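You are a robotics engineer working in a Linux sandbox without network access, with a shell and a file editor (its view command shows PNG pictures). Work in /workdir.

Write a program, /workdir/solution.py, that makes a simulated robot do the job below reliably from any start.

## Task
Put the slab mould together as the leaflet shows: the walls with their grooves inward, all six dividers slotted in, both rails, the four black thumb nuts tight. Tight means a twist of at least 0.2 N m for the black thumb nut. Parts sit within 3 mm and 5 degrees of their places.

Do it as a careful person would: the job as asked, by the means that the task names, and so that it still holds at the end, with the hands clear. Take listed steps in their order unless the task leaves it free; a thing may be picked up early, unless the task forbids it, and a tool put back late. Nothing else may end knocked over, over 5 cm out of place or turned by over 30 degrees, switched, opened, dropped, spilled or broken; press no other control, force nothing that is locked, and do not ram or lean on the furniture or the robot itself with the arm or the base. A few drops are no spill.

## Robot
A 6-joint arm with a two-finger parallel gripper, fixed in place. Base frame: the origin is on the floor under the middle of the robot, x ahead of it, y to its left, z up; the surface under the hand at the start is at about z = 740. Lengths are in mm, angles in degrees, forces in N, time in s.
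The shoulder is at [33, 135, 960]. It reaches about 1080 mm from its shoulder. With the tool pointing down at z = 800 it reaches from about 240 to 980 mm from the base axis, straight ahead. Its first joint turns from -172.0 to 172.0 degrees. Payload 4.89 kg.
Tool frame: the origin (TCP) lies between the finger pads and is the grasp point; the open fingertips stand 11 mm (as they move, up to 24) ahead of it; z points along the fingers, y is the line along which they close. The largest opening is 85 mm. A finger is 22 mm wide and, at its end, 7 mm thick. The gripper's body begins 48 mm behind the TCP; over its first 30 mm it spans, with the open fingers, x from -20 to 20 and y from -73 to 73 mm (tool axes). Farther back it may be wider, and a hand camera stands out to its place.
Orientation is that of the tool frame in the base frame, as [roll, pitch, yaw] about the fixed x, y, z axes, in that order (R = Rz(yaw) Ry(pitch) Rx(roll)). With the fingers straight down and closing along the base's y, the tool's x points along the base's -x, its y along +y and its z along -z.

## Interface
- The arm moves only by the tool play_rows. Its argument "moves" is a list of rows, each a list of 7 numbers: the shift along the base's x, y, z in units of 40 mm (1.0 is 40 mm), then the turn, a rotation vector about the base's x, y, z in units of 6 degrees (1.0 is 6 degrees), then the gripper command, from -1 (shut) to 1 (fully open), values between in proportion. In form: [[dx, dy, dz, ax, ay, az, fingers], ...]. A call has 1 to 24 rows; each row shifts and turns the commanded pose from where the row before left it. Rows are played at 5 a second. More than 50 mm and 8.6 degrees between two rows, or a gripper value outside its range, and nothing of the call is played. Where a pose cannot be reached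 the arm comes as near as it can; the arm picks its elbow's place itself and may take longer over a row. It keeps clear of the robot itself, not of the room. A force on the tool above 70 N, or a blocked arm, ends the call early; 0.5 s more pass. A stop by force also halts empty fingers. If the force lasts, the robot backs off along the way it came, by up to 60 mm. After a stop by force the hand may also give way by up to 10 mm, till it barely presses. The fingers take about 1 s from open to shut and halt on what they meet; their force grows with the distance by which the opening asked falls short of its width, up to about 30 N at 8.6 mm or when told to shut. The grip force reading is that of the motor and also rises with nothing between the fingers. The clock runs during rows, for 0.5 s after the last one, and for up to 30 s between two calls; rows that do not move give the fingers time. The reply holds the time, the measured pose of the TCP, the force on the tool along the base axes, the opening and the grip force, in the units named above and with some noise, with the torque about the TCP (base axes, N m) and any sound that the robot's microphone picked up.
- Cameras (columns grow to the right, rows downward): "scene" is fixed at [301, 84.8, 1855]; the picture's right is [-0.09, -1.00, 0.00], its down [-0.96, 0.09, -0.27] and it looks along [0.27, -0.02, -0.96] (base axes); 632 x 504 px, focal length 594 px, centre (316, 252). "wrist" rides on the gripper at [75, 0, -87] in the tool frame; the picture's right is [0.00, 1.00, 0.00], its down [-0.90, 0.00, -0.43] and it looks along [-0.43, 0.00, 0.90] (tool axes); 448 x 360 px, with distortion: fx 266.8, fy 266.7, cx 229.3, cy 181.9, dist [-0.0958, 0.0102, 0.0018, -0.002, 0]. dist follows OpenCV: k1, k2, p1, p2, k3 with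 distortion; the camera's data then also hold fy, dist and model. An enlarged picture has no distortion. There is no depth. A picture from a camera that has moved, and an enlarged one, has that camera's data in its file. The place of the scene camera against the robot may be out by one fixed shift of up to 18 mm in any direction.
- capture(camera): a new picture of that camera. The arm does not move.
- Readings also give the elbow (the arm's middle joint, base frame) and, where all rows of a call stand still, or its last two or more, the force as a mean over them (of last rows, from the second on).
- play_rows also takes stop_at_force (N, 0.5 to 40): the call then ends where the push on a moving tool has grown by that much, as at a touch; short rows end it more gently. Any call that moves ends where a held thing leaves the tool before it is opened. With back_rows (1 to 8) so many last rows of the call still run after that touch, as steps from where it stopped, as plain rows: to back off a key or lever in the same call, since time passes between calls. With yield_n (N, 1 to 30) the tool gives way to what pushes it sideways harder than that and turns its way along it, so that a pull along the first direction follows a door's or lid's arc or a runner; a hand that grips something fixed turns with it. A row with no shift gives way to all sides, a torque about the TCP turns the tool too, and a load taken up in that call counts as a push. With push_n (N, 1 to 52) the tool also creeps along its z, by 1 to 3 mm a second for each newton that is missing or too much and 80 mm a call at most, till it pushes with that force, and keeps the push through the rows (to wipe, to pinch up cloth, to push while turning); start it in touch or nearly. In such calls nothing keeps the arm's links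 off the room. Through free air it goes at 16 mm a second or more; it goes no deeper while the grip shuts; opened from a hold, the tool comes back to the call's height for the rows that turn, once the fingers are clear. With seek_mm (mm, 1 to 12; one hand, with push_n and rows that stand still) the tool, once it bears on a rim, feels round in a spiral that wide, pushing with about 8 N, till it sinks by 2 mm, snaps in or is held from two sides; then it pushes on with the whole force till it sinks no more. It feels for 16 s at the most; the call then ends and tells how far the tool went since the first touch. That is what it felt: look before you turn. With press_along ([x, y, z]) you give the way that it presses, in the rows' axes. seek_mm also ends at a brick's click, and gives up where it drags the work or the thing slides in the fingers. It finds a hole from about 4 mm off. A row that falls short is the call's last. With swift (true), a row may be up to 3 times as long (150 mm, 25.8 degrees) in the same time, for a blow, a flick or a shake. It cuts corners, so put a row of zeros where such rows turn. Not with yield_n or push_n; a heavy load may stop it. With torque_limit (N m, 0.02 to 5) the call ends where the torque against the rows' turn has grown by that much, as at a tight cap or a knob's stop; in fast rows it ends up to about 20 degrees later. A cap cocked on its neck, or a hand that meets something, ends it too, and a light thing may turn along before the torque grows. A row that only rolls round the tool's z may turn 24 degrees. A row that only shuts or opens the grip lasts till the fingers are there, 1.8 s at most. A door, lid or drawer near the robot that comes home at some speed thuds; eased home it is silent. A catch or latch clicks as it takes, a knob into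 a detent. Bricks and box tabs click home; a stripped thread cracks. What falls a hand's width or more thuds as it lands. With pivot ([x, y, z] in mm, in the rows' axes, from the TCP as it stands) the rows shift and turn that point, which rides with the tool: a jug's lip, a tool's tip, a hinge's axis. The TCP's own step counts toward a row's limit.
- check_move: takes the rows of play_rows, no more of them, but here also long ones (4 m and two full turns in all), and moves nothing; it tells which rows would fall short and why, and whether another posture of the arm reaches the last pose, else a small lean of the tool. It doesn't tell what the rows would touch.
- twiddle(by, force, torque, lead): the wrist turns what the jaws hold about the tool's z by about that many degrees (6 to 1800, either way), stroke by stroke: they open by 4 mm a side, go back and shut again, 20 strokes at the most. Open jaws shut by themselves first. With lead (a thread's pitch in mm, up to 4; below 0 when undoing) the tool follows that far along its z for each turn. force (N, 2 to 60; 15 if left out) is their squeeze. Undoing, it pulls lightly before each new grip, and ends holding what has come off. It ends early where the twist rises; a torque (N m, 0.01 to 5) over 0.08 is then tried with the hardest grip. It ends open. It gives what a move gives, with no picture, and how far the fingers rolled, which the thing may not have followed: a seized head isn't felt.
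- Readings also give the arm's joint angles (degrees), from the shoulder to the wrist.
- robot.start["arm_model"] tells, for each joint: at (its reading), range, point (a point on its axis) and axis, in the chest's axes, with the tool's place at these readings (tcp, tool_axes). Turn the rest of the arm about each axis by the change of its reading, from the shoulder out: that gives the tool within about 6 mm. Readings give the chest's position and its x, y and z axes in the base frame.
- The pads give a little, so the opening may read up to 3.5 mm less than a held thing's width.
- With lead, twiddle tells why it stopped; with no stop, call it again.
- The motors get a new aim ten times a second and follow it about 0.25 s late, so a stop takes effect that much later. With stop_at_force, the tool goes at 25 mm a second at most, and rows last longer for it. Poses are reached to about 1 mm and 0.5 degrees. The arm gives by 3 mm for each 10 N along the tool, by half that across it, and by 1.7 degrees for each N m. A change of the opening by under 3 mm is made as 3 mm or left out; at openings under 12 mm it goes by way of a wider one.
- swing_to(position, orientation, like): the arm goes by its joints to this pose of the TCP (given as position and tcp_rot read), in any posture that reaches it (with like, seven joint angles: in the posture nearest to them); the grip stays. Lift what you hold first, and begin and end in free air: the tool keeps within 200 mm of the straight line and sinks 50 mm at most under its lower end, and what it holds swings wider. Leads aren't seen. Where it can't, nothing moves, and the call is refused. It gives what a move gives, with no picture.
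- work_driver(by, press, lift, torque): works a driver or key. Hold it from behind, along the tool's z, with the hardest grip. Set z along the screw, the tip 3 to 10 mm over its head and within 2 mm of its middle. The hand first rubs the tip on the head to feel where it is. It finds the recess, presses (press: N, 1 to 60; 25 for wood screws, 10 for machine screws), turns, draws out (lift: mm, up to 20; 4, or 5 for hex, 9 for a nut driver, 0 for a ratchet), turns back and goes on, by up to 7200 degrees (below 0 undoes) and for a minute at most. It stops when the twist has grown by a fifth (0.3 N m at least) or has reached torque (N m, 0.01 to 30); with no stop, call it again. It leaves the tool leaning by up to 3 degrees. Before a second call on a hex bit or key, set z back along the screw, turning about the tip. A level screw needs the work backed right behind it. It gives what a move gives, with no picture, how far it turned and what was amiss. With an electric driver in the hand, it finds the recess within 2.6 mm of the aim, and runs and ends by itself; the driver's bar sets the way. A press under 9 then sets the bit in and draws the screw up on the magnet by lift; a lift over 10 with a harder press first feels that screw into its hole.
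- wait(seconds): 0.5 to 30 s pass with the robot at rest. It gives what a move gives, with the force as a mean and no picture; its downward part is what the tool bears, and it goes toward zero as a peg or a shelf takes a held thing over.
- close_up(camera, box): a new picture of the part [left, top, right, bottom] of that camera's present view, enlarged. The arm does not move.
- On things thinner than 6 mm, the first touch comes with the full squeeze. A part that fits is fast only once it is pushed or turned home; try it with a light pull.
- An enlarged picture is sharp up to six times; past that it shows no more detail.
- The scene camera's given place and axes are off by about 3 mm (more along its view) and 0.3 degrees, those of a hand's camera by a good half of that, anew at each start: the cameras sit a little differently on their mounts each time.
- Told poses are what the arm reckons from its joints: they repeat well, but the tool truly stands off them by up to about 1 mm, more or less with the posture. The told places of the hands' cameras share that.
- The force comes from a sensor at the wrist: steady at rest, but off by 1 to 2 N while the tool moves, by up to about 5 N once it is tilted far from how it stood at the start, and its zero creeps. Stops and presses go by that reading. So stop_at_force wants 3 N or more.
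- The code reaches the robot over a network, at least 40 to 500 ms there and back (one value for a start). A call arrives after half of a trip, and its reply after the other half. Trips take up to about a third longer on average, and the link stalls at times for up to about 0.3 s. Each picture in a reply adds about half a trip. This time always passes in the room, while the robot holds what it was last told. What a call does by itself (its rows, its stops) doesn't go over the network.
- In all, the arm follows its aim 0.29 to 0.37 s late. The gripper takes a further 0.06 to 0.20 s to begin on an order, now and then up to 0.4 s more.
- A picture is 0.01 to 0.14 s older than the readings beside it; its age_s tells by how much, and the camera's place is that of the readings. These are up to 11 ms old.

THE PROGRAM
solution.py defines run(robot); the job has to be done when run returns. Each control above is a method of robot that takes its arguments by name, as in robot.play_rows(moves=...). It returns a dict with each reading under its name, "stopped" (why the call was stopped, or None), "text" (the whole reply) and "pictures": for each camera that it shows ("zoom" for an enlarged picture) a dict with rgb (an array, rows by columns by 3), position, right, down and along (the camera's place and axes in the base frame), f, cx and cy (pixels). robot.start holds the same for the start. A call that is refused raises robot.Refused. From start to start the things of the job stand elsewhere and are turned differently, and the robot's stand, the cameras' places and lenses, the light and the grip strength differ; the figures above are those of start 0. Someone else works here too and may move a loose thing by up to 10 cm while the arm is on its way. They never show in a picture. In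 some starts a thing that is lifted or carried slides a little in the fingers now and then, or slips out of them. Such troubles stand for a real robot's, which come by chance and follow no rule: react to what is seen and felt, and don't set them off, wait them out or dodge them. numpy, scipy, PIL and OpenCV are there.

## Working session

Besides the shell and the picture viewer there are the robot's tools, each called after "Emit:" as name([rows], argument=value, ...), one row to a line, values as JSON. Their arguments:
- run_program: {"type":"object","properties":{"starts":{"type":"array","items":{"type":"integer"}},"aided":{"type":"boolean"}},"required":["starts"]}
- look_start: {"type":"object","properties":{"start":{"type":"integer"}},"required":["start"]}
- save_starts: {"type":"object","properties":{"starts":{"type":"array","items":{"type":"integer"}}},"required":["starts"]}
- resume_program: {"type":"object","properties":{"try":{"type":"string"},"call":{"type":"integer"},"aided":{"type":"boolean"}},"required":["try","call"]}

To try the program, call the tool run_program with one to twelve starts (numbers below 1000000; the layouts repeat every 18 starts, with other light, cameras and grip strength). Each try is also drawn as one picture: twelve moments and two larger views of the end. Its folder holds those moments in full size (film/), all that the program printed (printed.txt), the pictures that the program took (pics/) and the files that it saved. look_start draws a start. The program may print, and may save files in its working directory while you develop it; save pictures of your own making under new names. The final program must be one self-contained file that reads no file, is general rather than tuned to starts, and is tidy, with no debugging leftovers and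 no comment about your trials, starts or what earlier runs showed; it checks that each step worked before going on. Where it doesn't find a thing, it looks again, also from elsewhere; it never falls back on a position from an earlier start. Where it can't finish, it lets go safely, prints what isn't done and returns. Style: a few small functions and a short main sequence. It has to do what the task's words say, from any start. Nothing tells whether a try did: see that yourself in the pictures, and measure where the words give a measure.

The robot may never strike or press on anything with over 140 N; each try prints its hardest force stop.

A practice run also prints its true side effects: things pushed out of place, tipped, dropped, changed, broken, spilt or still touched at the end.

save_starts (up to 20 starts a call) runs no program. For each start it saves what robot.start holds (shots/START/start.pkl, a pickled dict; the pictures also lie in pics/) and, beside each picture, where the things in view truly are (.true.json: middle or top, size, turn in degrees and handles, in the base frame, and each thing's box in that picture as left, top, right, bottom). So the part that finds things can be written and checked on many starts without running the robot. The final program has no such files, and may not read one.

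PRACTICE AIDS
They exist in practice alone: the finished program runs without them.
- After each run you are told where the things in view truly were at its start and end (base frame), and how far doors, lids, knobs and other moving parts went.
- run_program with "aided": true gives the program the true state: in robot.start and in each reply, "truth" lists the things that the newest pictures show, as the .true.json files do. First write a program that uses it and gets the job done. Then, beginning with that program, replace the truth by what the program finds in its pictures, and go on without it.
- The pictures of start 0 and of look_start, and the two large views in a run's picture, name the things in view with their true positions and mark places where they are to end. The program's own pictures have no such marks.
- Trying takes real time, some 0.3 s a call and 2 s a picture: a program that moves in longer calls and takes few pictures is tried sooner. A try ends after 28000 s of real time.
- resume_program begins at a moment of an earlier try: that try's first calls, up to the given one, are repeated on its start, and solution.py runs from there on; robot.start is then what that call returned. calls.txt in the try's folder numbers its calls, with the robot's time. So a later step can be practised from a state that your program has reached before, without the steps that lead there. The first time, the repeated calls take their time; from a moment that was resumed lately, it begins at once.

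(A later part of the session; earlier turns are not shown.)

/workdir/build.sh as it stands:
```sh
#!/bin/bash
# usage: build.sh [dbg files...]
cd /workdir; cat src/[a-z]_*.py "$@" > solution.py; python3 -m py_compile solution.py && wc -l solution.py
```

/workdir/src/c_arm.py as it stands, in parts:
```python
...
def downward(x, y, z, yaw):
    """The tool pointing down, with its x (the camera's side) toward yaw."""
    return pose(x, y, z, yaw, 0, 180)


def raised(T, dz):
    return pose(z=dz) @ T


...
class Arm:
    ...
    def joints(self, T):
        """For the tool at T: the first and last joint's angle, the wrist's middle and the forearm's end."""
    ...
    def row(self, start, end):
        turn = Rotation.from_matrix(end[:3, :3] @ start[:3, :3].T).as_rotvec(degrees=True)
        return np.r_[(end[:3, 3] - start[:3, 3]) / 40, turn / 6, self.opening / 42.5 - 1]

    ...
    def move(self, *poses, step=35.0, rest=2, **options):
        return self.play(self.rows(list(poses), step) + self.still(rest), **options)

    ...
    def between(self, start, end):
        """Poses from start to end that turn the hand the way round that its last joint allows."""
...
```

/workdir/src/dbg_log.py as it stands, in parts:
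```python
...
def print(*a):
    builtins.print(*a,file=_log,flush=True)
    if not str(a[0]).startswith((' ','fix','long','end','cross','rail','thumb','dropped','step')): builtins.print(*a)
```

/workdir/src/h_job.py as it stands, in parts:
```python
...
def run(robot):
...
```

```bash
cd /workdir && cat > tmp/tr.py <<'EOF'
import sys,subprocess,re
# only troubled steps; args: maxchars per step, folders
n=int(sys.argv[1])
for f in sys.argv[2:]:
    t=subprocess.run(['python3','tmp/lg.py',f],capture_output=True,text=True).stdout
    print('==',f)
    for step in re.split(r'\n(?=[A-Z]+ \d)',t)[1:]:
        step=step.replace('\n   !The mould is together and its nuts are tight.','')
        if '   !' in step or '<' in step:
            step=re.sub(r'!(long wall|end wall|long divider|cross divider|rail|thumb nut): ','!',step)
            step=re.sub(r'the (long wall|end wall|long divider|cross divider|rail|thumb nut)','it',step)
            step=re.sub(r' (h|m|s\d|sd[\d.]+|M\([^)]*\)|S\([^)]*\)|tw\([-\d.]*\))(?= |\n|$)','',step).replace('\n   ','\n ').replace('. ',' ').replace('.]',']').replace('[ ','[')
            print(step[:n].rstrip()+(' ...(%d)'%len(step) if len(step)>n else ''))
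EOF
python3 tmp/tr.py 2200 runs/028_start144 runs/028_start146 runs/028_start153 runs/028_start155
```

```text
== runs/028_start144
LW 112 w24.0 H(-0.2,2.3,-1.8|0.89) H(-0.1,2.5,-1.8|0.87) <key stopped in row 21 the force on the tool changed by as much as was asked; the commanded pose now li> z1.9! <key stopped in row 7 the force on the tool changed by as much as was asked; the commanded pose now li> p0.1
LW 196 w24.0 <key heard thud> <DROP [644 155 906] [-109 21 146]>
 !injected <hunt 0 [664 223.9 763.2] 99 2.16 [2, 2, 2, 2]> <truth [([664, 223, 764], 81, [-177, 42, 5])]> g(r8.6,c0.2,w45,F,t10) w44.8 <key heard thud> <DROP [585 134 987] [-89 -39 227]>
 !injected <hunt 0 [666.7 223.6 756.3] 103 2.04 [2, 2, 2, 2]> <truth [([667, 223, 758], 77, [-177, 45, -1])]> g(r12.9,c9.8,w45,F,t13) <key stopped in row 11 the force on the tool changed by as much as was asked; the commanded pose now li>
 !the fingers met something <hunt 0 [666.7 224.4 756.8] 75 1.99 [2, 2, 2, 2]> <truth [([667, 223, 758], 77, [-177, 45, -1])]> g(r14.2,c10,w45,F,t15)
 !the fingers met something <hunt 0 [668.4 223.9 757 ] 76 1.97 [2, 2, 2, 2]> <truth [([668, 223, 758], 77, [-177, 46, -1])]> g(r13.8,c9.8,w45,F,t14) <key stopped in row 12 the force on the tool changed by as much as was asked; the commanded pose now li>
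 !the fingers met something <hunt 0 [670.3 224.1 757.3] 76 1.97 [2, 2, 2, 2]> <truth [([668, 224, 758], 77, [-178, 46, -1])]> g(r14.9,c9.8,w45,F,t14)
 !the fingers met something <hunt 0 [669.4 224.5 756.9] 75 1.98 [2, 2, 2, 2]> <truth [([668, 224, 758], 77, [-178, 46, -1])]> g(r13.8,c10,w45,F,t15)
 !the fingers met something <hunt 0 [668.7 224.7 756.6] 75 1.99 [2, 2, 2, 2]> <truth [([668, 224, 758], 77, [-178, 46, -1])]> g(r13.7,c9.9,w45,F,t15)
 !the fingers met something <hunt 0 [668 224.9 757 ] 75 2.02 [2, 2, 2, 2]> <truth [([668, 224, 758], 77, [-178, 46, -1])]> g(r14.4,c10,w45,F,t15)
 !the fingers met something <hunt 0 [669.8 224.3 757.1] 76 1.98 [2, 2, 2, 2]> <truth [([668, 224, 758], 77, [-178, 46, -1])]> g(r13.7,c9.9,w45,F,t14)
 !the fingers met something <hunt 0 [669.8 224.3 757.3] 76 1.98 [2, 2, 2, 2]> <truth [([669, 224, 758], 77, [-178, 47, -1])]> g(r13.8,c9.8,w45,F,t14)
 !the fingers met something <hunt 0 [669.7 224.4 757.6] 76 1.98 [2, 2, 2, 2]> <truth [([669, 224, 758], 77, [-178, 47, -1])]> g(r15.3,c9.8,w45,F,t14)
 !the fingers met something <hunt 0 [669.2 224.4 758.1] 77 1.96 [2, 2, 2, 2]> <truth [([669, 224, 758], 77, [-178, 47, -1])]> g(r1.7,c4.8,w45,F,t13) <key stopped in row 8 the force on the tool changed by as much as was asked; the commanded pose now li> <key sto ...(4994)
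== runs/028_start146
LW 111 w24.0 <key stopped in row 22 the force on the tool changed by as much as was asked; the commanded pose now li> z1.3! <key stopped in row 8 the force on the tool changed by as much as was asked; the commanded pose now li> p0.3
EW 301 w15.9 z0.4 <key stopped in row 7 the force on the tool changed by as much as was asked; the commanded pose now li> p0.2
LD 445 w4.0 z0.8 <key stopped in row 10 the force on the tool changed by as much as was asked; the commanded pose now li> p-0.1
LD 528 w4.0 <key heard thud> <DROP [450 -285 905] [51 19 145]>
 !injected <hunt 0 [561.3 -396.2 741.8] 89 14.8 [2, 2, 2, 2]> <truth [([562, -394, 742], 90, [143, 145, -18])]> g(r3.3,c7.3,w44,F,t1) <key stopped in row 9 the force on the tool changed by as much as was asked; the commanded pose now li> w44.0 <key stopped in row 20 the force on the tool changed by as much as was asked; the commanded pose now li> <down 90 22.0 [0.5 -0.6 0.4] [516 141 762]> <hunt 0 [520.9 121.7 742.3] 89 15.28 [2, 2, 2, 2]> <truth [([522, 118, 742], 90, [-358, 32, -17])]> g(r4.2,c1.3,w44,F,t1) w44.0 <key heard thud> <DROP [516 116 951] [-355 27 192]>
 !injected <hunt 0 [376.8 81.9 741.4] 90 15.34 [2, 2, 2, 2]> <truth [([378, 79, 742], 90, [-299, -105, -17])]> g(r3.4,c2,w44,F,t0) w44.0 <key heard thud> <DROP [387 59 957] [-280 -92 198]>
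 !injected <hunt 0 [309.2 40.6 741.6] 91 15.22 [2, 2, 2, 2]> <truth [([309, 42, 742], 90, [-252, -168, -17])]> g(r3.4,c5.1,w44,F,t12) <key out of reach, approached as far as the arm can row 11 (row 11: the arm would meet the robot's body; short by 4.0 mm > w0.0
 !the fingers missed it <hunt 0 [307.6 45.8 742.3] 89 15.73 [2, 2, 2, 2]> <truth [([309, 42, 742], 90, [-252, -168, -17])]> g(r3.8,c4.7,w44,F,t12) w0.0
 !the fingers missed it <hunt 0 [307.5 45.7 741.7] 89 15.81 [2, 2, 2, 2]> <truth [([309, 42, 742], 90, [-252, -168, -17])]> g(r3.3,c5.3,w44,F,t12) w0.0
 !the fingers missed it <hunt 0 [307.5 45.4 742.3] 89 15.78 [2, 2, 2, 2]> <truth [([309, 42, 742], 90, [-252, -168, -17])]> g(r3.7,c4.9,w44,F,t12) w0.0
 !the fingers missed it <hunt 0 [307.7 45.4 741.4] 89 15.8 [2, 2, 2, 2]> <truth [([309, 42, 742], 90, [-252, -168, -17])]> g(r3.3,c5.3,w44,F,t12) w0.0
 !the fingers missed it <hunt 0 [307.5 45.6 742.5] 89 15.81 [2, 2, 2, 2]> <truth [([309, 42, 742], 90, [-252, -168, -17])]> g(r4.2,c4.4,w44,F,t12) w0.0
 !the fingers missed it <hunt 0 [307.5 45.5 742 ] 89 15.86 [2, 2, 2, 2]> <truth [([309, 42, 742], 90, [-252, -168, -17])]> g(r3.5,c5.1,w44,F,t12) w0.0
 !the fingers missed it <hunt 0 [307.4 45.9 742.1] 89 15.72 [2, 2, 2, 2]> <truth [([309, 42, 742], 90, [-252, -168, -17])]> g(r3.9,c4.7,w44,F,t12) w0.0
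 !the fingers missed it <hunt 0 [307.5 45.5 741.9] ...(5006)
== runs/028_start153
LW 111 w24.0 z1 <key stopped in row 8 the force on the tool changed by as much as was asked; the commanded pose now li> p0.8
EW 292 L0.87 w16.0 <DROP [595 -280 905] [175 63 145]>
 !injected <hunt 0 [606.2 -400.2 748.7] 91 2.3 [1, 1, 1, 1]> <truth [([606, -400, 748], 90, [294, 76, -12])]> g(r0,c5.4,w45,F,t1) <key stopped in row 7 the force on the tool changed by as much as was asked; the commanded pose now li>
 !the fingers met something <hunt 0 [606.2 -399.9 748.6] 90 3.37 [1, 2, 1, 2]> <truth [([606, -400, 748], 90, [294, 76, -12])]> g(r0,c5.3,w45,F,t0)
 !the fingers met something <hunt 0 [607.9 -394.8 747.3] 90 3.4 [1, 2, 1, 2]> <truth [([606, -400, 748], 90, [294, 76, -12])]> g(r0,c5.3,w45,F,t0)
 !the fingers met something <hunt 0 [606.2 -400 748.7] 88 3.36 [1, 2, 1, 2]> <truth [([606, -400, 748], 90, [294, 76, -12])]> g(r0,c5.4,w45,F,t2) w45.2 <toppled 15.5> <key stopped in row 18 the force on the tool changed by as much as was asked; the commanded pose now li> <down 0 15.6 [0 0.2 3.8] [448 232 761]> w16.0 <key stopped in row 13 the force on the tool changed by as much as was asked; the commanded pose now li> z0.7! p0.6
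LD 815 w4.0 z-0.2 <key stopped in row 9 the force on the tool changed by as much as was asked; the commanded pose now li> p0.5
LD 879 L0.41
 !it is not as it was <hunt 0 [555.3 -414 769 ] 7 5.75 [2, 2, 2, 2]> <truth [([556, -413, 769], 7, [308, 26, 9])]> g(r10.4,c-2.7,w4,F,t7) w4.0 <key stopped in row 21 the force on the tool changed by as much as was asked; the commanded pose now li> <down 0 4.5 [-0.5 -0.1 -0.1] [408 236 783]> L0.44
 !it is not as it was <hunt 0 [387.8 229.8 741.4] 89 15.1 [2, 2, 2, 2]> <truth [([391, 226, 742], 90, [-327, -153, -17])]> g(r3.3,c2.2,w44,F,t1) w44.0 <key heard thud> <DROP [393 -33 974] [-67 -145 215]>
 !injected <hunt 0 [388.1 -15.8 741.8] 88 14.13 [2, 2, 2, 2]> <truth [([388, -19, 742], 90, [-82, -151, -17])]> g(r2.9,c11.2,w44,F,t2) <key stopped in row 6 the force on the tool changed by as much as was asked; the commanded pose now li>
 !stopped in row 6: the held thing left the tool <hunt 0 [393.4 -22.6 742.8] 91 14.89 [2, 2, 2, 2]> <truth [([394, -21, 742], 90, [-80, -144, -17])]> g(r2.5,c11.5,w44,F,t1) w44.0 <key stopped in row 19 the force on the tool changed by as much as was asked; the commanded pose now li> <down 90 21.0 [0.2 0.3 2.2] [459 162 761]> <hunt 0 [407.3 238.3 741.9] 91 15.25 [2, 2, 2, 2]> <truth [([410, 235, 742], 90, [-337, -134, -17])]> g(r3.8,c1.6,w44,F,t1) w44.0 <toppled 4.0> <down 0 22.8 [0.3 0.4 3.5] [408 236 761]> w4.0 <DROP [531 -135 906] [30 -7 146]>
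 !injected <hunt 0 [489 -47.6 785.7] 74 7.05 [2, 1, 2, 2]> <truth [([489, -45, 793], 91, [-59, -53, 34])]> g(r7.6,c12.8,w4,F,t57) w10.5
 !the fingers missed it <hunt 0 [487.7 -51.2 787.3] 83 7.28 [2, 2, 2, 2]> <truth [([488, -49, 792], 90, [-55, -54, 33])]> g(r5.7,c11,w44,F,t8) <key stopped in row 10 the force on the tool changed by as much as was asked; the commanded pose now li> w44.0 <key stopped in row 20 the force on the tool changed by as much as was asked; the commanded pose now li> <down 90 22.3 [-0.3 0.3 1.8] [461 158 763]> <hunt 0 [408.3 236.5 741.9] 88 15.35 [2, 2, 2, 2]> <truth [([411, 233, 742], 90, [-333, -143, -17])]> g(r3.2,c2.4,w44,F,t2) w43.5
 !stopped in row 9: the held thing left the tool
 !it has left the fingers <hunt 0 [424.3 247.9 741.8] 89 15.51 [2, 2, 2, 2]> <truth [([427, 245, 742], 90, [-346, -128, -17])]> g(r3.4,c2.1,w44,F,t1) w44.0 <toppled 4.0> <down ...(2488)
CD 2054 w4.0 H(0.2,-4.4,-0|1.00) H(0.3,-3.4,-0|1.00) z1.6! <key stopped in row 11 the force on the tool changed by as much as was asked; the commanded pose now li> p0.4
CD 2133 w4.0 <key stopped in row 14 the force on the tool changed by as much as was asked; the commanded pose now li> z0.4! p0.5
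R 2330 w20.0 z0.6 <key stopped in row 15 the force on the tool changed by as much as was asked; the commanded pose now li> p0.6
TN 2479 L0.03
 !it is not as it was <hunt 0 [323.8 -17.7 747.5] 1 0.75 [1, 1, 1, 1]> <truth []> <key out of reach, approached as far as the arm can row 6 (row 6: the arm would meet the robot's body; short by 4.0 mm an> w0.0
 !the fingers missed it <hunt 0 [324.1 -18 747.5] 3 0.92 [1, 1, 1, 1]> <truth []> g(r7.1,c-0.7,w25,F,t0) w0.0
 !the fingers missed it <hunt 0 [324.2 -17.6 747.5] 6 0.68 [1, 1, 1, 1]> <truth []> g(r7.2,c0.2,w25,F,t0) w0.0
 !the fingers missed it <hunt 0 [324.1 -17.8 747.7] 4 0.93 [1, 1, 1, 1]> <truth []> g(r7.4,c-0.4,w25,F,t0) w0.0
 !the fingers missed it <hunt 0 [323.8 -17.7 747.6] 3 0.75 [1, 1, 1, 1]> <truth []> w0.0
 !the fingers missed it <hunt 0 [323.6 -17.5 747.3] 3 0.71 [1, 1, 1, 1]> <truth []> w0.0
 !the fingers missed it <hunt 0 [324 -17.5 747.6] 5 0.68 [1, 1, 1, 1]> <truth []> g(r7.2,c-0.1,w25,F,t0) w0.0
 !the fingers missed it <hunt 0 [324 -17.9 747.3] 4 0.92 [1, 1, 1, 1]> <truth []> g(r7,c-0.5,w25,F,t0) w0.0
 !the fingers missed it <hunt 0 [324 -17.6 747.5] 4 0.69 [1, 1, 1, 1]> <truth []> w0.0
 !the fingers missed it <hunt 0 [323.9 -17.9 747.7] 3 0.82 [1, 1, 1, 1]> <truth []> w0.0
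 !the fingers missed it <hunt 0 [323.8 -17.8 747.3] 0 0.73 [1, 1, 1, 1]> <truth []> g(r6.9,c-1.6,w25,F,t0) w0.0
 !the fingers missed it <hunt 0 [323.7 -17.5 747.3] 3 0.76 [1, 1, 1, 1]> <truth []> g(r6.9,c-0.8,w25,F,t0) w0.0
 !the fingers missed it <hunt 0 [324.2 -17.6 747.6] 4 0.79 [1, 1, 1, 1]> <truth []> w0.0
 !the fingers missed it <hunt 0 [324.3 -17.7 747.5] 5 0.68 [1, 1, 1, 1]> <truth []> w0.0
 !the fingers missed it <hunt 0 [323.9 -17.5 747.4] 2 0.73 [1, 1, 1, 1]> <truth []> g(r7,c-1,w25,F,t0) w0.0
 !the fingers missed it <hunt 0 [324.2 -17.6 747.4] 4 0.75 [1, 1, 1, 1]> <truth []> g(r7,c-0.3,w25,F,t0) w0.0
 !the fingers missed it <hunt 0 [324.3 -17.9 747.3] 3 0.84 [1, 1, 1, 1]> <truth []> w0.0
 !the fingers missed it <hunt 0 [323.7 -17.6 747.3] 2 0.77 [1, 1, 1, 1]> <truth []> w0.0
 !the fingers missed it <hunt 0 [324.1 -17.9 747.7] 4 0.86 [1, 1, 1, 1]> <truth []> g(r7.4,c-0.3,w25,F,t0) w0.0
 !the fingers missed it <hunt 0 [323.9 -17.7 747.4] 2 0.9 [1, 1, 1, 1]> <truth []> g(r7.1,c-1,w25,F,t0) w0.0
 !the fingers missed it
 !Stopped: it will not go in ...(2271)
== runs/028_start155
LW 90 w24.1 <key stopped in row 22 the force on the tool changed by as much as was asked; the commanded pose now li> z1! <key stopped in row 8 the force on the tool changed by as much as was asked; the commanded pose now li> p0.3
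EW 244 L0.89 w15.9 <key stopped in row 13 the force on the tool changed by as much as was asked; the commanded pose now li> z0.6! p0.3
LD 369 w4.1 <DROP [640 46 905] [-21 98 146]>
 !injected <hunt 0 [616.1 -55.1 778.2] 78 10.85 [2, 2, 2, 2]> <truth [([618, -56, 778], 78, [4, 200, 18])]> g(r5.3,c8.4,w44,F,t21) w44.0 <key stopped in row 18 the force on the tool changed by as much as was asked; the commanded pose now li> <down 90 22.6 [0.1 0.7 3.8] [466 419 758]> <hunt 0 [429.9 382 741.5] 90 15.57 [2, 2, 2, 2]> <truth [([435, 386, 742], 90, [176, -247, -18])]> g(r3.6,c1.8,w44,F,t0) <key stopped in row 9 the force on the tool changed by as much as was asked; the commanded pose now li> w44.0 <toppled 4.1> <down 0 23.3 [0.2 -0.1 3 ] [434 386 761]> L0.48
 !it is not as it was <hunt 0 [660 -132.2 768.9] 4 5.5 [2, 2, 2, 2]> <truth [([661, -133, 769], 3, [-36, 278, 9])]> g(r11.4,c-3.1,w4,F,t4) w4.1 <key stopped in row 21 the force on the tool changed by as much as was asked; the commanded pose now li> <down 0 3.8 [-0.1 -0.2 0.1] [360 -15 783]> L0.83 w4.1 <key stopped in row 11 the force on the tool changed by as much as was asked; the commanded pose now li> <rim [0.8 0.1 45.9] [0.5, -0.5, 2.0]> <key the tool went since the first touch [-0.8, -0.3, -22.2]> <key stopped in row 5 it sank and bears again, or is held from two sides; the commanded pose is now th> <seek [0.3 -0 23.1] [0.1, 0.6, 1.1] it sank and bears again, or is h> <key stopped in row 3 the force on the tool changed by as much as was asked; the commanded pose now li> <rim [0.3 -0.1 23.1] [-0.1, 0.2, 1.6]> <seek [-0.6 1.1 22.8] [-0.6, -0.7, 7.5]> <rim [-0.6 1.1 22.8] [-0.7, 0.3, 2.1]> <seek [-1.6 2.8 22.6] [-4.0, -1.6, 10.2]> z22.6 <key stopped in row 6 the force on the tool changed by as much as was asked; the commanded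 pose now li> p23.3 <key stopped in row 10 the force on the tool changed by as much as was asked; the commanded pose now li> p22.6
 !it is not down in its seat <hunt 0 [623.8 173.7 804.2] 12 4.89 [2, 1, 2, 2]> <truth [([628, 174, 805], 12, [-11, -30, 45]), ([341, -15, 742], 90, [281, 151, -18])]> g(r29.6,c-2.3,w4,F,t12) w4.1 <down 0 3.5 [-0.4 -0.2 0.2] [434 386 784]> L0.64
 !it is not as it was <hunt 0 [339.7 -19.2 741.9] 88 15.22 [2, 2, 2, 2]> <truth [([417, 396, 742], 90, [194, -257, -17]), ([341, -15, 742], 90, [281, 152, -18 ...(2832)
LD 1266 L0.21
 !it is not as it was <hunt 0 [420.1 399.6 742.3] 88 15.29 [2, 2, 2, 2]> <truth [([417, 396, 742], 90, [194, -257, -18])]> g(r3.4,c2.1,w44,F,t2)
 !stopped in row 3: the held thing left the tool
 !stopped in row 3: the held thing left the tool <hunt 0 [433.2 387.3 741.7] 89 15.71 [2, 2, 2, 2]> <truth [([432, 384, 742], 90, [180, -245, -18])]> g(r3.3,c2.2,w44,F,t1) w43.7 <toppled 4.1> <key stopped in row 19 the force on the tool changed by as much as was asked; the commanded pose now li> <down 0 23.2 [0.3 -0.4 2.9] [435 386 761]> w4.1 z1.2 p0
CD 1534 L0.69
 !it is not as it was <hunt 0 [588.8 -139.1 768.6] 8 2.89 [1, 2, 1, 2]> <truth [([590, -140, 769], 8, [34, 283, 9])]> g(r8.2,c0.6,w4,F,t4) w4.1 <key stopped in row 20 the force on the tool changed by as much as was asked; the commanded pose now li> <down 0 -5.0 [0.1 -0.3 -0.3] [434 435 793]> L0.21
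 !it is not as it was <hunt 0 [548.5 -141.7 768.9] 9 2.74 [1, 2, 1, 2]> <truth [([550, -142, 769], 8, [75, 284, 9])]> g(r1.9,c4.6,w4,F,t3) w4.1 <down 0 -6.6 [-0 0.1 0.3] [399 35 794]> w4.1 z1 p0.2
CD 1813 L0.24
 !it is not as it was <hunt 0 [475 -148.7 768.9] 7 2.52 [1, 2, 1, 2]> <truth [([476, -149, 769], 7, [149, 289, 9]), ([510, -146, 769], 3, [115, 287, 9])]> g(r1.6,c12.7,w4,F,t33) w4.4 <down 0 -27.6 [0.3 0.6 21.3] [397 53 795]> L0.79 w4.1 H(0,5.8,-0.1|1.00) H(0.1,5.7,-0.1|1.00) <rim [-0.5 -0.2 18.7] [-0.3, -0.1, -0.7]> <seek [1.8 0.9 -3.5] [-1.9, 0.4, 9.9]> z-3.5 p-0.5
CD 1996 L0
 !it is not as it was <hunt 0 [560.5 -436.6 828.9] 94 0.82 [1, 1, 2, 1]> <truth [([259, -6, 742], 90, [362, 141, -18])]>
 !there is no way to grip it <hunt 0 [775.2 -405.5 815.8] 134 0.79 [2, 2, 1, 1]> <truth [([259, -6, 742], 90, [362, 141, -18])]> g(r9.2,c2,w4,F,t46) w0.0
 !the fingers missed it <hunt 0 [669.6 -518.4 820.7] 83 0.61 [2, 1, 1, 1]> <truth [([259, -6, 742], 90, [362, 141, -18])]>
 !there is no way to grip it <hunt 0 [680.8 -366.2 822.6] 113 0.52 [1, 2, 1, 1]> <hunt 0 [687.5 -450.7 828.5] 82 0.67 [1, 1, 2, 1]> <truth [([259, -6, 742], 90, [362, 141, -18])]>
 !there is no way to grip it <hunt 0 [759.8 -389.3 819.2] 102 0.98 [1, 1, 1, 2]> <truth [([259, -6, 742], 90, [362, 141, -18])]> g(r6.9,c20.3,w4,F,t57) w0.0
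 !the fingers missed it <hunt 0 [742.2 -321.8 830 ] 120 0.58 [2, 1, 1, 1]> <hunt 0 [744 -387.8 821.6] 121 0.75 [1, 1, 1, 2]> <truth [([259, -6, 742], 90, [362, 141, -18])]> g(r16.9,c13.4,w4,F,t39) w0.0
 !the fingers missed it <hunt 0 [698.7 -336.8 813.6] 133 0.52 [1, 1, 1, 1]> <hunt 0 [738.2 -363.7 816.9] 52 0.66 [1, 1, 1, 2]> <truth [([259, -6, 742], 90, [362, 141, -18])]> g(r58,c4.9,w4,F,t28) <key out of reach, approached as far as the arm can row 10 (row 10: joint 3 at its end (1 is at the shoulder); short by 1> w0.0
 !the fingers missed it <hunt 0 [739.4 -370.6 813.2] 47 0.55 [1, 1, 1, 1]> <hunt 0 [744.5 -317.2 820.6] 58 0.44 [1, 1, 1, 1]> <hunt 1 [860.9 321.2 806.8] 88 0.5 [1, 2, 1]> <hunt 1 [229.1 -11.5 810.7] 49 1.93 [1, 2, 2, 1]> <truth [([259, -6, 742], 90, [362, 141, -18])]> g(r78.3,c4,w4,F,t27) w0.0
 !the fingers missed it <hunt 0 [194 53.2 813.1] 54 2.61 [1, 1, 1, 1]> <truth [([259, -6, 742], 90, [362, 141, -18])]> g(r63,c1.9,w4,F,t54) w0.0
 !the fingers missed it <hunt 0 [186.8 50.8 811.1] 125 1.46 [1, 1, 1, 1]> <truth [([259, -6, 742], 90, [362, 141, -18])]> g(r20.3,c6.6,w44,F,t73) w0.0
 !the fingers missed it <HARD stopped in row 3: the arm was blocked (arm near the robot's body); the commanded pose is now the mea [140.8, 147.1,> <key stops so far 1> <truth [([259, -6, 742], 90, [362, 141, -18])]>
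 !stopped in row 3: the arm was blocked (arm near the robot's body) <hunt 0 [201.9 64.9 793.9] 30 2.43 [2, 2, 2, 1]> <tr ...(5132)
```

```bash
cd /workdir && sed -i "s|        step=step.replace('\\\\n   !The mould is together and its nuts are tight.','')|        step=re.sub(r' <key (stopped in row\|heard thud\|the tool went)[^>]*>','',step.replace('\\\\n   !The mould is together and its nuts are tight.',''))|" tmp/tr.py && python3 tmp/tr.py 1500 runs/028_start145 runs/028_start147 runs/028_start148 runs/028_start149 runs/028_start150 runs/028_start151 runs/028_start152 runs/028_start154; grep -h "out of reach" runs/028*/log.txt | cut -c1-200 | head -5
```

```text
== runs/028_start145
LW 188 w24.0 <DROP [410 262 905] [-303 -176 146]>
 !injected <hunt 0 [412.4 305.4 762.3] 0 1.66 [2, 2, 2, 2]> <truth [([411, 305, 762], 0, [-345, -172, 3])]> w24.0 <DROP [568 81 905] [-113 -29 146]>
 !injected <hunt 0 [545.8 132.6 761.6] 59 2.24 [2, 2, 2, 2]> <truth [([544, 132, 762], 58, [-165, -50, 3])]> g(r12.9,c2.3,w45,F,t31) w44.9 <toppled 26.4> <down 0 15.9 [0.3 -0.1 0 ] [451 296 764]> w24.0 <rim [0.1 1.1 43.1] [0.8, 1.0, -3.4]> <seek [0.2 -0.7 -0.2] [0.5, -0.8, -0.1] it sank and bears again, or is h> z-0.2! p-0.2
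EW 512 w16.1 <DROP [773 -287 811] [267 154 51]>
 !injected <hunt 0 [772.9 -287.4 762.5] 1 1.67 [2, 1, 1, 1]> <truth [([772, -288, 762], 0, [268, 153, 2])]> w16.1 <DROP [644 -3 905] [-25 42 146]>
 !injected <hunt 0 [642.4 -147.6 783.1] 88 2.02 [1, 1, 1, 1]> <truth [([641, -148, 782], 90, [120, 31, 22])]> g(r8.6,c0.2,w45,F,t10) w45.1 <toppled 15.6> <down 0 16.1 [0.3 -0.2 4.3] [451 297 760]> w16.1 <rim [-0.5 0.3 43.6] [0.0, -0.2, -0.7]> <seek [-3.5 -0.1 -0.3] [-1.7, 2.9, 7.8]> z-0.3 p0.2
EW 845 w16.1 <rim [-0.2 0.4 42.5] [-0.1, -0.3, -1.1]> <seek [-0.1 -0.1 0 ] [0.5, 0.0, 0.1] it sank and bears again, or is h> z0! p0.2
CD 1047 L0.84 g(r1.5,c7.1,w4,T,t9) w4.0 <rim [-0.1 -0.6 43.3] [0.7, -0.5, 1.2]> <seek [1.7 -0.5 28.9] [1.1, -0.2, 0.7] it sank and bears again, or is h> <rim [1.8 -0.6 28.9] [1.0, -0.1, 1.1]> <seek [1.5 1.2 28.2] [-0.4, -2.7, 6.7]> <rim [1.4 1.3 28.2] [1.2, -0.4, 1.5]> <seek [0.7 3.5 27.9] [0.7, -3.8, 6.2]> z27.9 p30.9 p30.8
 !it is not down in its seat <hunt 0 [613.4 -4.4 813.4] 13 0.78 [1, 1, 1, 1]> <truth [([509, -320, 769], 5, [284, -112, 9]), ([543, -320, 769], 8, [286, -78, 9])]> g(r15.9,c-2.2,w4,F,t13) w4.0 <down 0 2.8 [-0.5 0.3 1.4] [452 296 783]> L0.23
 !it is not as it was <hunt 0 [612.1 -320 768.7] 9 3.2 [1, 2, 1, 2]> <truth [([509, -320, 769], 5, [284, -112, 9]), ([543, -320, 769], 8, [286, -78, 9])]> g(r9.5,c-2.6,w4,F,t9) w4.0 <down 0 4.0 [0.3 -0.5 -0.4] [421 -404 784]> g(r0.6,c5.4,w4,T,t0) w4.0 z0.2 p-0.2
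TN 2257 g(r6.2,c6.2,w25,F,t6) L0.88 g(r6.1,c6.2,w25,F,t6) w25.5
 !it needs a better grip <down 0 -0.1 [-0.4 -0.1 -0 ] [532 298 767]> w25.5 z5.2! tw(-0.1T) p0
== runs/028_start147
LD 483 w3.9 <DROP [449 -446 905] [-109 204 146]>
 !injected <hunt 0 [417.2 -554.2 776.2] 8 5.42 [2, 1, 2, 1]> <truth [([414, -559, 776], 8, [-148, 317, 17])]> g(r18.3,c-2.7,w4,F,t8) w3.9 <down 0 4.4 [0.5 -0.8 -0.7] [634 -401 784]> L0.55
 !it is not as it was <hunt 0 [623.7 -380.3 742.4] 87 14.33 [2, 2, 2, 2]> <truth [([620, -386, 742], 90, [-213, 56, -17])]> g(r2.6,c3.2,w44,F,t3)
 !stopped in row 1: the held thing left the tool
 !stopped in row 3: the held thing left the tool <hunt 0 [634.6 -397.9 742.2] 91 15.6 [2, 2, 2, 2]> <truth [([636, -396, 742], 90, [-232, 55, -17])]> g(r3.8,c1.8,w44,F,t1) w43.9 <toppled 3.9> <down 0 23.2 [0.1 -0.1 3.5] [671 -366 761]> w3.9 <DROP [670 -367 905] [-241 11 146]>
 !injected <hunt 0 [672 -363.9 761.6] 1 5.2 [2, 1, 2, 1]> <truth [([670, -369, 762], 0, [-243, 13, 3])]> w3.9 z0.8! p0.2
CD 942 w3.9 <DROP [453 -234 905] [12 31 145]>
 !injected <hunt 0 [439.5 -247 819.3] 12 1.72 [1, 1, 1, 1]> <truth [([439, -248, 820], 12, [15, 50, 61])]> g(r19.7,c-2.3,w4,F,t12) w3.9 <DROP [450 -237 948] [13 35 189]>
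 !injected <hunt 0 [442.7 -243.2 817.7] 12 1.56 [1, 1, 1, 1]> <truth [([440, -248, 820], 12, [14, 50, 61])]> g(r15.8,c2.8,w4,F,t12) w3.9 <down 138 8.2 [0.3 -0.2 -1 ] [678 -20 774]> <hunt 0 [694 -25.3 741.7] 89 10.08 [1, 1, 1, 1]> <truth [([694, -27, 742], 90, [-62, -278, -18])]> g(r3.6,c1.8,w44,F,t1) w43.9 <toppled 3.7> <down 0 23.0 [-0 -0.2 3.3] [671 -367 761]> w3.9 z-1.6 p0.1
R 1515 w20.0
 !stopped in row 5: the held thing left the tool <hunt 0 [932.9 -79.1 755.8] 2 1.37 [1, 2, 1, 2]> <truth [([932, -81, 756], 0, [-286, -374, -4])]> w20.0 z0.2! p0.3
TN 1962 w26.0 <rim [-0.4 0.2 13.1] [-0.1, -0.1, 0.3]> <seek [1.3 0.1 4.3] [0.3, -0.5, 1.0] it sank and bears again, or is h> z4.3! tw(1T) p0.1
TN 2246 g(r6.2,c6.2,w25,F,t6) g(r6.1,c6.2,w25,F,t6) w25.3
 !it needs a better grip <down 0 -0.1 [0.1 -0.1 0.1] [766 -171 767]> w26.0 z4.6! tw(-0.1 it turns too hard, or the strokes slip, at about 0.30 N 2) tw(0.8T) p0.1
TN 2609 g(r6.2,c9.8,w25,F,t24) L0.86 g(r6.2,c9.8,w25,F,t24) w25.5
 !it needs a better grip <down 0 -0.5 [1 -0.1 -0 ] [744 -140 769]> w25.5 z5.6! tw(-0.2T) p0.4
== runs/028_start148
CD 592 w4.0 <DROP [562 -501 905] [275 -3 145]>
 !injected <hunt 0 [558 -526 768.5] 1 2.14 [1, 1, 1, 1]> <truth [([558, -526, 769], 0, [300, -7, 9])]> w4.0 z-0.5 p0.2
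TN 1657 L0.83 w25.3 <DROP [675 -114 906] [-115 94 146]>
 !injected <hunt 0 [723.1 -69.9 750 ] 36 0.89 [1, 1, 1, 1]> <truth [([723, -70, 751], 39, [-161, 140, -9])]> g(r1.5,c5.1,w25,F,t42) w25.3 <down 0 -7.1 [-0.4 -0.2 0.6] [439 44 773]> w25.5 <rim [-0.4 -0 12.7] [-1.1, 0.1, 0.5]> <seek [0.7 0.3 4.5] [-0.4, -0.4, 0.6] it sank and bears again, or is h> z4.5! tw(0.2T) p0.3 <again 5.0 2 the twist at the wrist rose to the torque asked for> <again 0.0 2 the twist at the wrist rose to the torque asked for> <again 0.0 2 the twist at the wrist rose to the torque asked for> <again 0.0 2 the twist at the wrist rose to the torque asked for>
 !
== runs/028_start149
LW 111 w24.1 <DROP [478 -36 905] [159 -136 146]>
 !injected <hunt 0 [478.9 -23.8 752 ] 89 2.22 [2, 2, 2, 2]> <truth [([479, -23, 752], 90, [157, -149, -7])]> g(r7.5,c2.4,w45,F,t12) w45.1 <toppled 29.2> <down 0 -7.5 [-0.3 0.3 22.7] [407 11 766]> L0.45
 !it is not as it was <hunt 0 [400.5 72.1 762.4] 0 1.67 [2, 2, 2, 2]> <truth [([399, 72, 762], 0, [227, -251, 3])]> g(r19.8,c-4.7,w24,F,t0) w24.1 <down 0 3.6 [-0.6 0.5 0 ] [407 15 776]> w24.1 H(-0.1,2.6,-1.8|0.90) H(-0.2,2.6,-1.9|0.90) z1.9! p0.9
LW 477 w24.1 <DROP [613 119 906] [9 -276 146]>
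 !injected <hunt 0 [608.6 169.2 762.8] 1 1.66 [2, 2, 2, 2]> <truth [([608, 169, 762], 0, [9, -327, 3])]> w24.1
 !stopped in row 3: the held thing left the tool <hunt 0 [607.2 168.9 762.9] 1 1.69 [2, 2, 2, 2]> <truth [([606, 169, 762], 0, [11, -327, 3])]> g(r17.5,c-4.6,w24,F,t1) w24.1 <down 0 3.6 [-0 -0 0.8] [493 263 776]> w24.1 H(0.4,1.7,1.5|0.90) z0.9! p0.7
LD 937 w4.1 <DROP [675 -220 905] [-18 67 145]>
 !injected <hunt 0 [688.2 -320.8 742.3] 88 15.01 [2, 2, 2, 2]> <truth [([688, -320, 742], 90, [-21, 167, -18])]> g(r4.1,c8.8,w44,F,t2) w43.7 <down 90 20.6 [0.5 -0.3 1.5] [404 82 763]> <hunt 0 [409.2 9.7 741.7] 90 15.5 [2, 2, 2, 2]> <truth [([407, 15, 742], 90, [225, -194, -17])]> g(r4,c1.4,w44,F,t0) w44.0
 !stopped in row 21: the held thing left the tool
 !it has left the fingers <hunt 0 [452.3 -36.4 742.1] 89 15.21 [2, 2, 2, 2]> <truth [([447, -39, 742], 90, [191, -136, -17])]> g(r3.5,c2,w44,F,t1) w43.7 <toppled 4.1> <down 0 22.6 [-0.4 -0.5 3.2] [407 15 761]> L0.89 w4.1 z0.2 p0.5
LD 1356 L0.81 w4.1
 !stopped in row 6: the held thing left the tool <hunt 0 [657.1 -467.3 760.4] 82 13.74 [2, 2, 2, 2]> <truth [([658, -462, 762], 90, [23, 306, 2])]> g(r3.9,c13.4,w44,F,t15) w43.7 <down 90 22.0 [-0.1 -0 4.7] [411 -78 760]> <hunt 0 [408 14.3 741.6] 89 15.52 [2, 2, 2, 2]> <truth [([407, 9, 742], 90, [226, -188, -17])]> g(r3.4,c2.1,w44,F,t1) w44.0 <DROP [414 -5 969] [219 -173 210]>
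 !injected <hunt 0 [411.6 -52 742.1] 89 15.34 [2, 2, 2, 2]> <truth [([414, -50, 742], 90, [225, -128, -17])]> g(r3.9,c1.6,w44,F,t1) w44.0
 !stopped in row 7: the held thing left the tool
 !it has left the fingers <hunt 0 [416.6 -44.7 741.8] 89 15.33 [2, 2, 2, 2]> <truth [([412, -47, 742], 90, [226, -132, -17])]> g(r3.6,c1.9,w44,F,t1) w44.0 <toppled 4.1> <down 0 22.9 [-0.3 0.2 2.9] [407 15 761]> w4.1 z-0.8 p0.5
CD 1922 L0.73 g(r0,c6.1,w4,T,t0) w4.1 <rim [-0 0.7 28.6] [0.4, -0.2, 2.2]> <seek [-0.9 -0.5 27.9] [2.5, 2.1, 8.0]> <rim [-0.6 -0.4 28 ] [0.2, -0.1, 2.1]> <seek [-1.2 -0.5 27.6] [0.4, 2.8, 10.7]> z27.6 p31.4 p31.3
 !it is not down in its seat <hunt 0 [629.1 -164.3 811.2] 12 1.08 [1, 1, 1, 1]> <truth [([628, -164, 811], 12, [22, 6, 51]), ([608, -449, 769], 0, [71, 288, 9])]> g(r16,c-2.2,w4,F,t12) w4.1 <down 0 3.3 [0.8 0.4 0.1] [493 263 784]> L0.72 w4.1 H(-0,-2.8,-0.1|0.89) <rim [0.9 0.3 28.8] [-0.3, 0.0, 1.8]> <seek [0.7 -0.1 28.7] [0.2, 1.5, 8.1]> <rim [1.1 -0.1 28.8] [0.0, 0.0, 2.1]> <seek [1.2 -0.4 28.8] [-1.0, 4.0, 11.0]> z28.8 p31.8 p32
 !it is not down in its seat <hunt 0 [631.5 -166.7 812.5] 13 1.16 [2, 1, 1, 1]> <truth [([630, -166, 812], 12, [21, 8, 52])]> g(r16.8,c-2.1,w4,F,t13) w4.1 <down 0 3.5 [-0 -0.1 0.7] [411 165 783]> L0.57
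 !it is not as it was <hunt 0 [513.5 -424.9 769.2] 8 4.28 [1, 2, 1, 2]> <truth [([512, -424, 769], 8, [165, 253, 10])]> g(r10.2,c-2.6,w4,F,t8) w4.1 <down 0 4.2 [-0.2 -0.2 0.1] [398 -336 783]> w4.1 z-0.8 p0.5
TN 2825 L0.06
 !it is not as it was <hunt 0 [494 44.4 747.7] 6 0.71 [1, 1, 1, 1]> <truth [([492, 44, 748], 0, [137, -215, -11])]> w25.9 z4.9! tw(-0T) p0.8
TN 4006 g(r2.2,c3.8,w25,T,t0) L0.78 g(r2.2,c3.9,w25,T,t0) w25.9 <rim [-0.4 0.3 12.3] [0.4, -0.7, 1.4]> <seek [1.1 -0.6 4.3] [0.4, -0.1, 2.4] it sank and bears again, or is h> z4.3! tw(0.4T) p0.5
== runs/028_start150
LW 101 w24.0 <DROP [548 -125 905] [-30 -55 145]>
 !injected <hunt 0 [547.1 72.1 774.4] 5 1.58 [2, 2, 2, 2]> <truth [([548, 72, 775], 5, [-227, -47, 15])]> g(r30.7,c-4.2,w24,F,t5) w24.0 <down 0 4.1 [0.4 -0.6 -0.3] [340 -114 776]> w24.0 z0.5 p0
LD 531 w4.0 <DROP [615 -183 905] [31 9 146]>
 !injected <hunt 0 [613.1 -162.8 805.9] 12 3.53 [2, 1, 2, 1]> <truth [([614, -158, 805], 12, [6, 9, 46])]> g(r46.1,c-2.2,w4,F,t12) w4.0 <down 0 3.3 [-0.3 0.3 1.1] [381 -65 783]> L0.89 w4.0 z0.5! p-0.3
== runs/028_start151
LW 187 w24.1
 !stopped in row 5: the held thing left the tool <hunt 0 [639.5 134 762.7] 0 1.69 [2, 2, 2, 2]> <truth [([641, 134, 762], 0, [-97, -325, 2])]> w24.1 z0.5 p-0.3
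EW 388 w15.8
 !stopped in row 5: the held thing left the tool <hunt 0 [805 -494.6 761.8] 0 1.56 [1, 1, 1, 1]> <truth [([806, -495, 762], 0, [-232, 311, 3])]> w15.8 z0.2 p-0.5
LD 528 w4.0 <DROP [670 -433 904] [-99 242 145]>
 !injected <hunt 0 [670 -433 768.5] 0 6.14 [2, 1, 2, 1]> <truth [([672, -433, 769], 0, [-101, 243, 10])]> w4.0 z0.4 p-0.6
CD 739 w4.0 <DROP [548 -226 904] [14 30 145]>
 !injected <hunt 0 [543.7 -196.4 834 ] 6 1.68 [2, 1, 2, 1]> <truth [([547, -202, 826], 1, [13, 6, 67])]> g(r35.1,c2.2,w4,F,t6) w4.0 <down 138 0.3 [0.4 0.1 6.8] [531 77 774]> <hunt 0 [551.7 85.3 741.8] 89 10.32 [1, 1, 1, 1]> <truth [([553, 85, 742], 90, [-7, -281, -18])]> g(r3.8,c1.7,w44,F,t1) w43.6 <toppled 4.0> <down 0 23.7 [-0.1 0.2 3.5] [545 79 760]> w4.0 z0.3! p-0.2
CD 1047 w4.0 <DROP [576 -321 905] [-10 126 146]>
 !injected <hunt 0 [600.3 -445.6 761 ] 88 9.71 [1, 1, 1, 1]> <truth [([602, -446, 762], 90, [-31, 252, 3])]> g(r2.2,c3.3,w44,F,t2) w43.9 <toppled 3.6> <down 0 23.6 [0.4 0.3 8.6] [545 80 755]> w4.0 z0.5 p-0
CD 1251 w4.0 <DROP [599 -169 905] [-40 -25 146]>
 !injected <hunt 0 [591.3 -203.5 823 ] 2 1.75 [2, 1, 2, 1]> <truth [([592, -203, 826], 1, [-31, 9, 67])]> g(r22.7,c-3.2,w4,F,t2) w4.0 <down 0 5.3 [0.8 -0.2 -1.4] [545 79 783]> w4.0 z1.2! p-0.4
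R 1509 w20.1
 !it keeps sliding in the fingers <down 0 -0.4 [-0.4 -0.2 1 ] [549 119 765]> w20.1 H(0.1,-2.5,-1|0.99) z2.3! p-0.2
== runs/028_start152
LW 97 w24.1 <DROP [472 15 905] [33 208 145]>
 !injected <hunt 0 [506.8 108.9 762 ] 0 1.7 [2, 2, 2, 2]> <truth [([507, 110, 762], 0, [59, 306, 2])]> w24.1 <DROP [489 79 905] [44 273 146]>
 !injected <hunt 0 [507 112 762] 0 1.71 [2, 2, 2, 2]> <truth [([507, 113, 762], 0, [58, 309, 2])]> g(r19.5,c-4.7,w24,F,t0) w24.1 <down 0 5.6 [0.4 0.4 -1.5] [483 315 776]> w24.1 z1.4! p-0.2
R 946 w20.1 <DROP [454 -72 905] [25 119 146]>
 !injected <hunt 0 [560.8 25.7 749.7] 90 1.08 [1, 2, 1, 2]> <truth [([561, 26, 750], 90, [121, 228, -9])]> g(r17.6,c-0.7,w9,F,t0) w8.8 <down 48 -9.1 [-0.4 -0.5 -1.2] [496 223 770]> <hunt 0 [482.8 214.8 744.5] 4 1.81 [2, 2, 2, 2]> <truth [([482, 216, 744], 180, [23, 409, -15])]> w20.1 z0.2! p0.1
R 1169 w20.1 <DROP [565 -72 906] [135 132 146]>
 !injected <hunt 0 [530.5 48.4 744.3] 1 1.31 [1, 2, 1, 2]> <truth [([531, 49, 744], 180, [89, 248, -16])]> w20.1 z0.3! p0.1
TN 1977 g(r2.7,c3.4,w25,T,t0) L0.78 g(r6.1,c6.3,w25,F,t6) w25.5
 !it needs a better grip <down 0 -0.4 [0.2 0 0.2] [522 315 767]> w25.5 <rim [-0.4 0.6 13.4] [0.7, -0.1, -0.9]> <seek [0.7 0.2 4.8] [1.7, 0.4, -0.2] it sank and bears again, or is h> z4.8! tw(0.3T) p0.2 <again 1.0 2 the twist at the wrist rose to the torque asked for> <again 1.0 2 the twist at the wrist rose to the torque asked for> <again 1.0 2 the twist at the wrist rose to the torque asked for> <again 20.0 2 the twist at the wrist rose to the torque asked for>
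 !
== runs/028_start154
LW 164 w23.9 <rim [0.1 -0.2 50 ] [-0.4, 0.3, -1.2]> <seek [-2.7 1.5 -0.4] [-6.2, -1.5, 6.1]> z-0.4 p0.3
EW 238 w16.0 <DROP [644 -104 906] [40 22 147]>
 !injected <hunt 0 [661.2 -245.1 775.2] 12 1.93 [1, 1, 1, 2]> <truth [([662, -244, 775], 12, [181, 17, 16])]> g(r21.8,c-3.7,w16,F,t12) w16.0 <down 0 -1.3 [-0.4 1 5.8] [357 -115 776]> w16.0 <DROP [384 -98 905] [-7 -234 146]>
 !injected <hunt 0 [323.7 -105.7 748 ] 89 2.68 [1, 1, 1, 1]> <truth [([325, -105, 748], 90, [-10, -294, -11])]> g(r14.5,c-0.6,w45,F,t1) w44.8
 !stopped in row 10: the held thing left the tool
 !it has left the fingers <hunt 0 [341.7 -115.3 747.7] 89 2.73 [1, 1, 1, 1]> <truth [([342, -114, 748], 90, [2, -278, -11])]> g(r14.3,c-0.6,w45,F,t1) w45.2 <toppled 15.7> <down 0 16.0 [0.1 1.1 4.4] [432 236 760]> w16.0 z0.1 p0.4
EW 620 g(r6.8,c4.1,w16,T,t8) g(r6,c3.9,w16,T,t7) w16.0 <DROP [695 -351 905] [293 32 145]>
 !injected <hunt 0 [830 -327.4 762.3] 0 1.62 [1, 1]> <truth [([837, -325, 762], 0, [290, 177, 2])]> g(r5,c3.7,w16,T,t6) w16.0 z0.1 p0.2
CD 862 w4.0 <DROP [550 -268 905] [187 -98 145]>
 !injected <hunt 0 [503 -358 768.4] 1 2.09 [1, 1, 1, 1]> <truth [([504, -357, 769], 0, [268, -157, 9])]> w4.0 z0.4 p0.3
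  key out of reach, approached as far as the arm can row 11 (row 11: the arm would meet the robot's body; short by 4.0 mm and 0.0 deg
  key out of reach, approached as far as the arm can row 6 (row 6: the arm would meet the robot's body; short by 4.0 mm and 0.0 degre
  key out of reach, approached as far as the arm can row 10 (row 10: joint 3 at its end (1 is at the shoulder); short by 13.0 mm and 
```

```bash
cd /workdir
cat > src/dbg_reach.py <<'EOF'


import pickle
def run(robot):
    arm=Arm(robot); print(robot.start['arm_model']); out=[]
    home=downward(480,0,950,180); arm.move(*arm.between(arm.pose,home))
    first=True
    for x in range(160,421,40):
        for y in range(-360,361,60):
            for z in (765,):
                T=downward(x,y,z,0); T=downward(x,y,z,arm.joints(T)[0]+180)
                rows=[arm.row(arm.pose,raised(T,950-z)).tolist(),arm.row(raised(T,950-z),T).tolist()]
                r=robot.check_move(moves=rows)
                if first: print(r); first=False
                out.append((x,y,z,r['text']))
    pickle.dump(out,open('log.pkl','wb'))
EOF
./build.sh src/dbg_reach.py
```

```text
1428 solution.py
```

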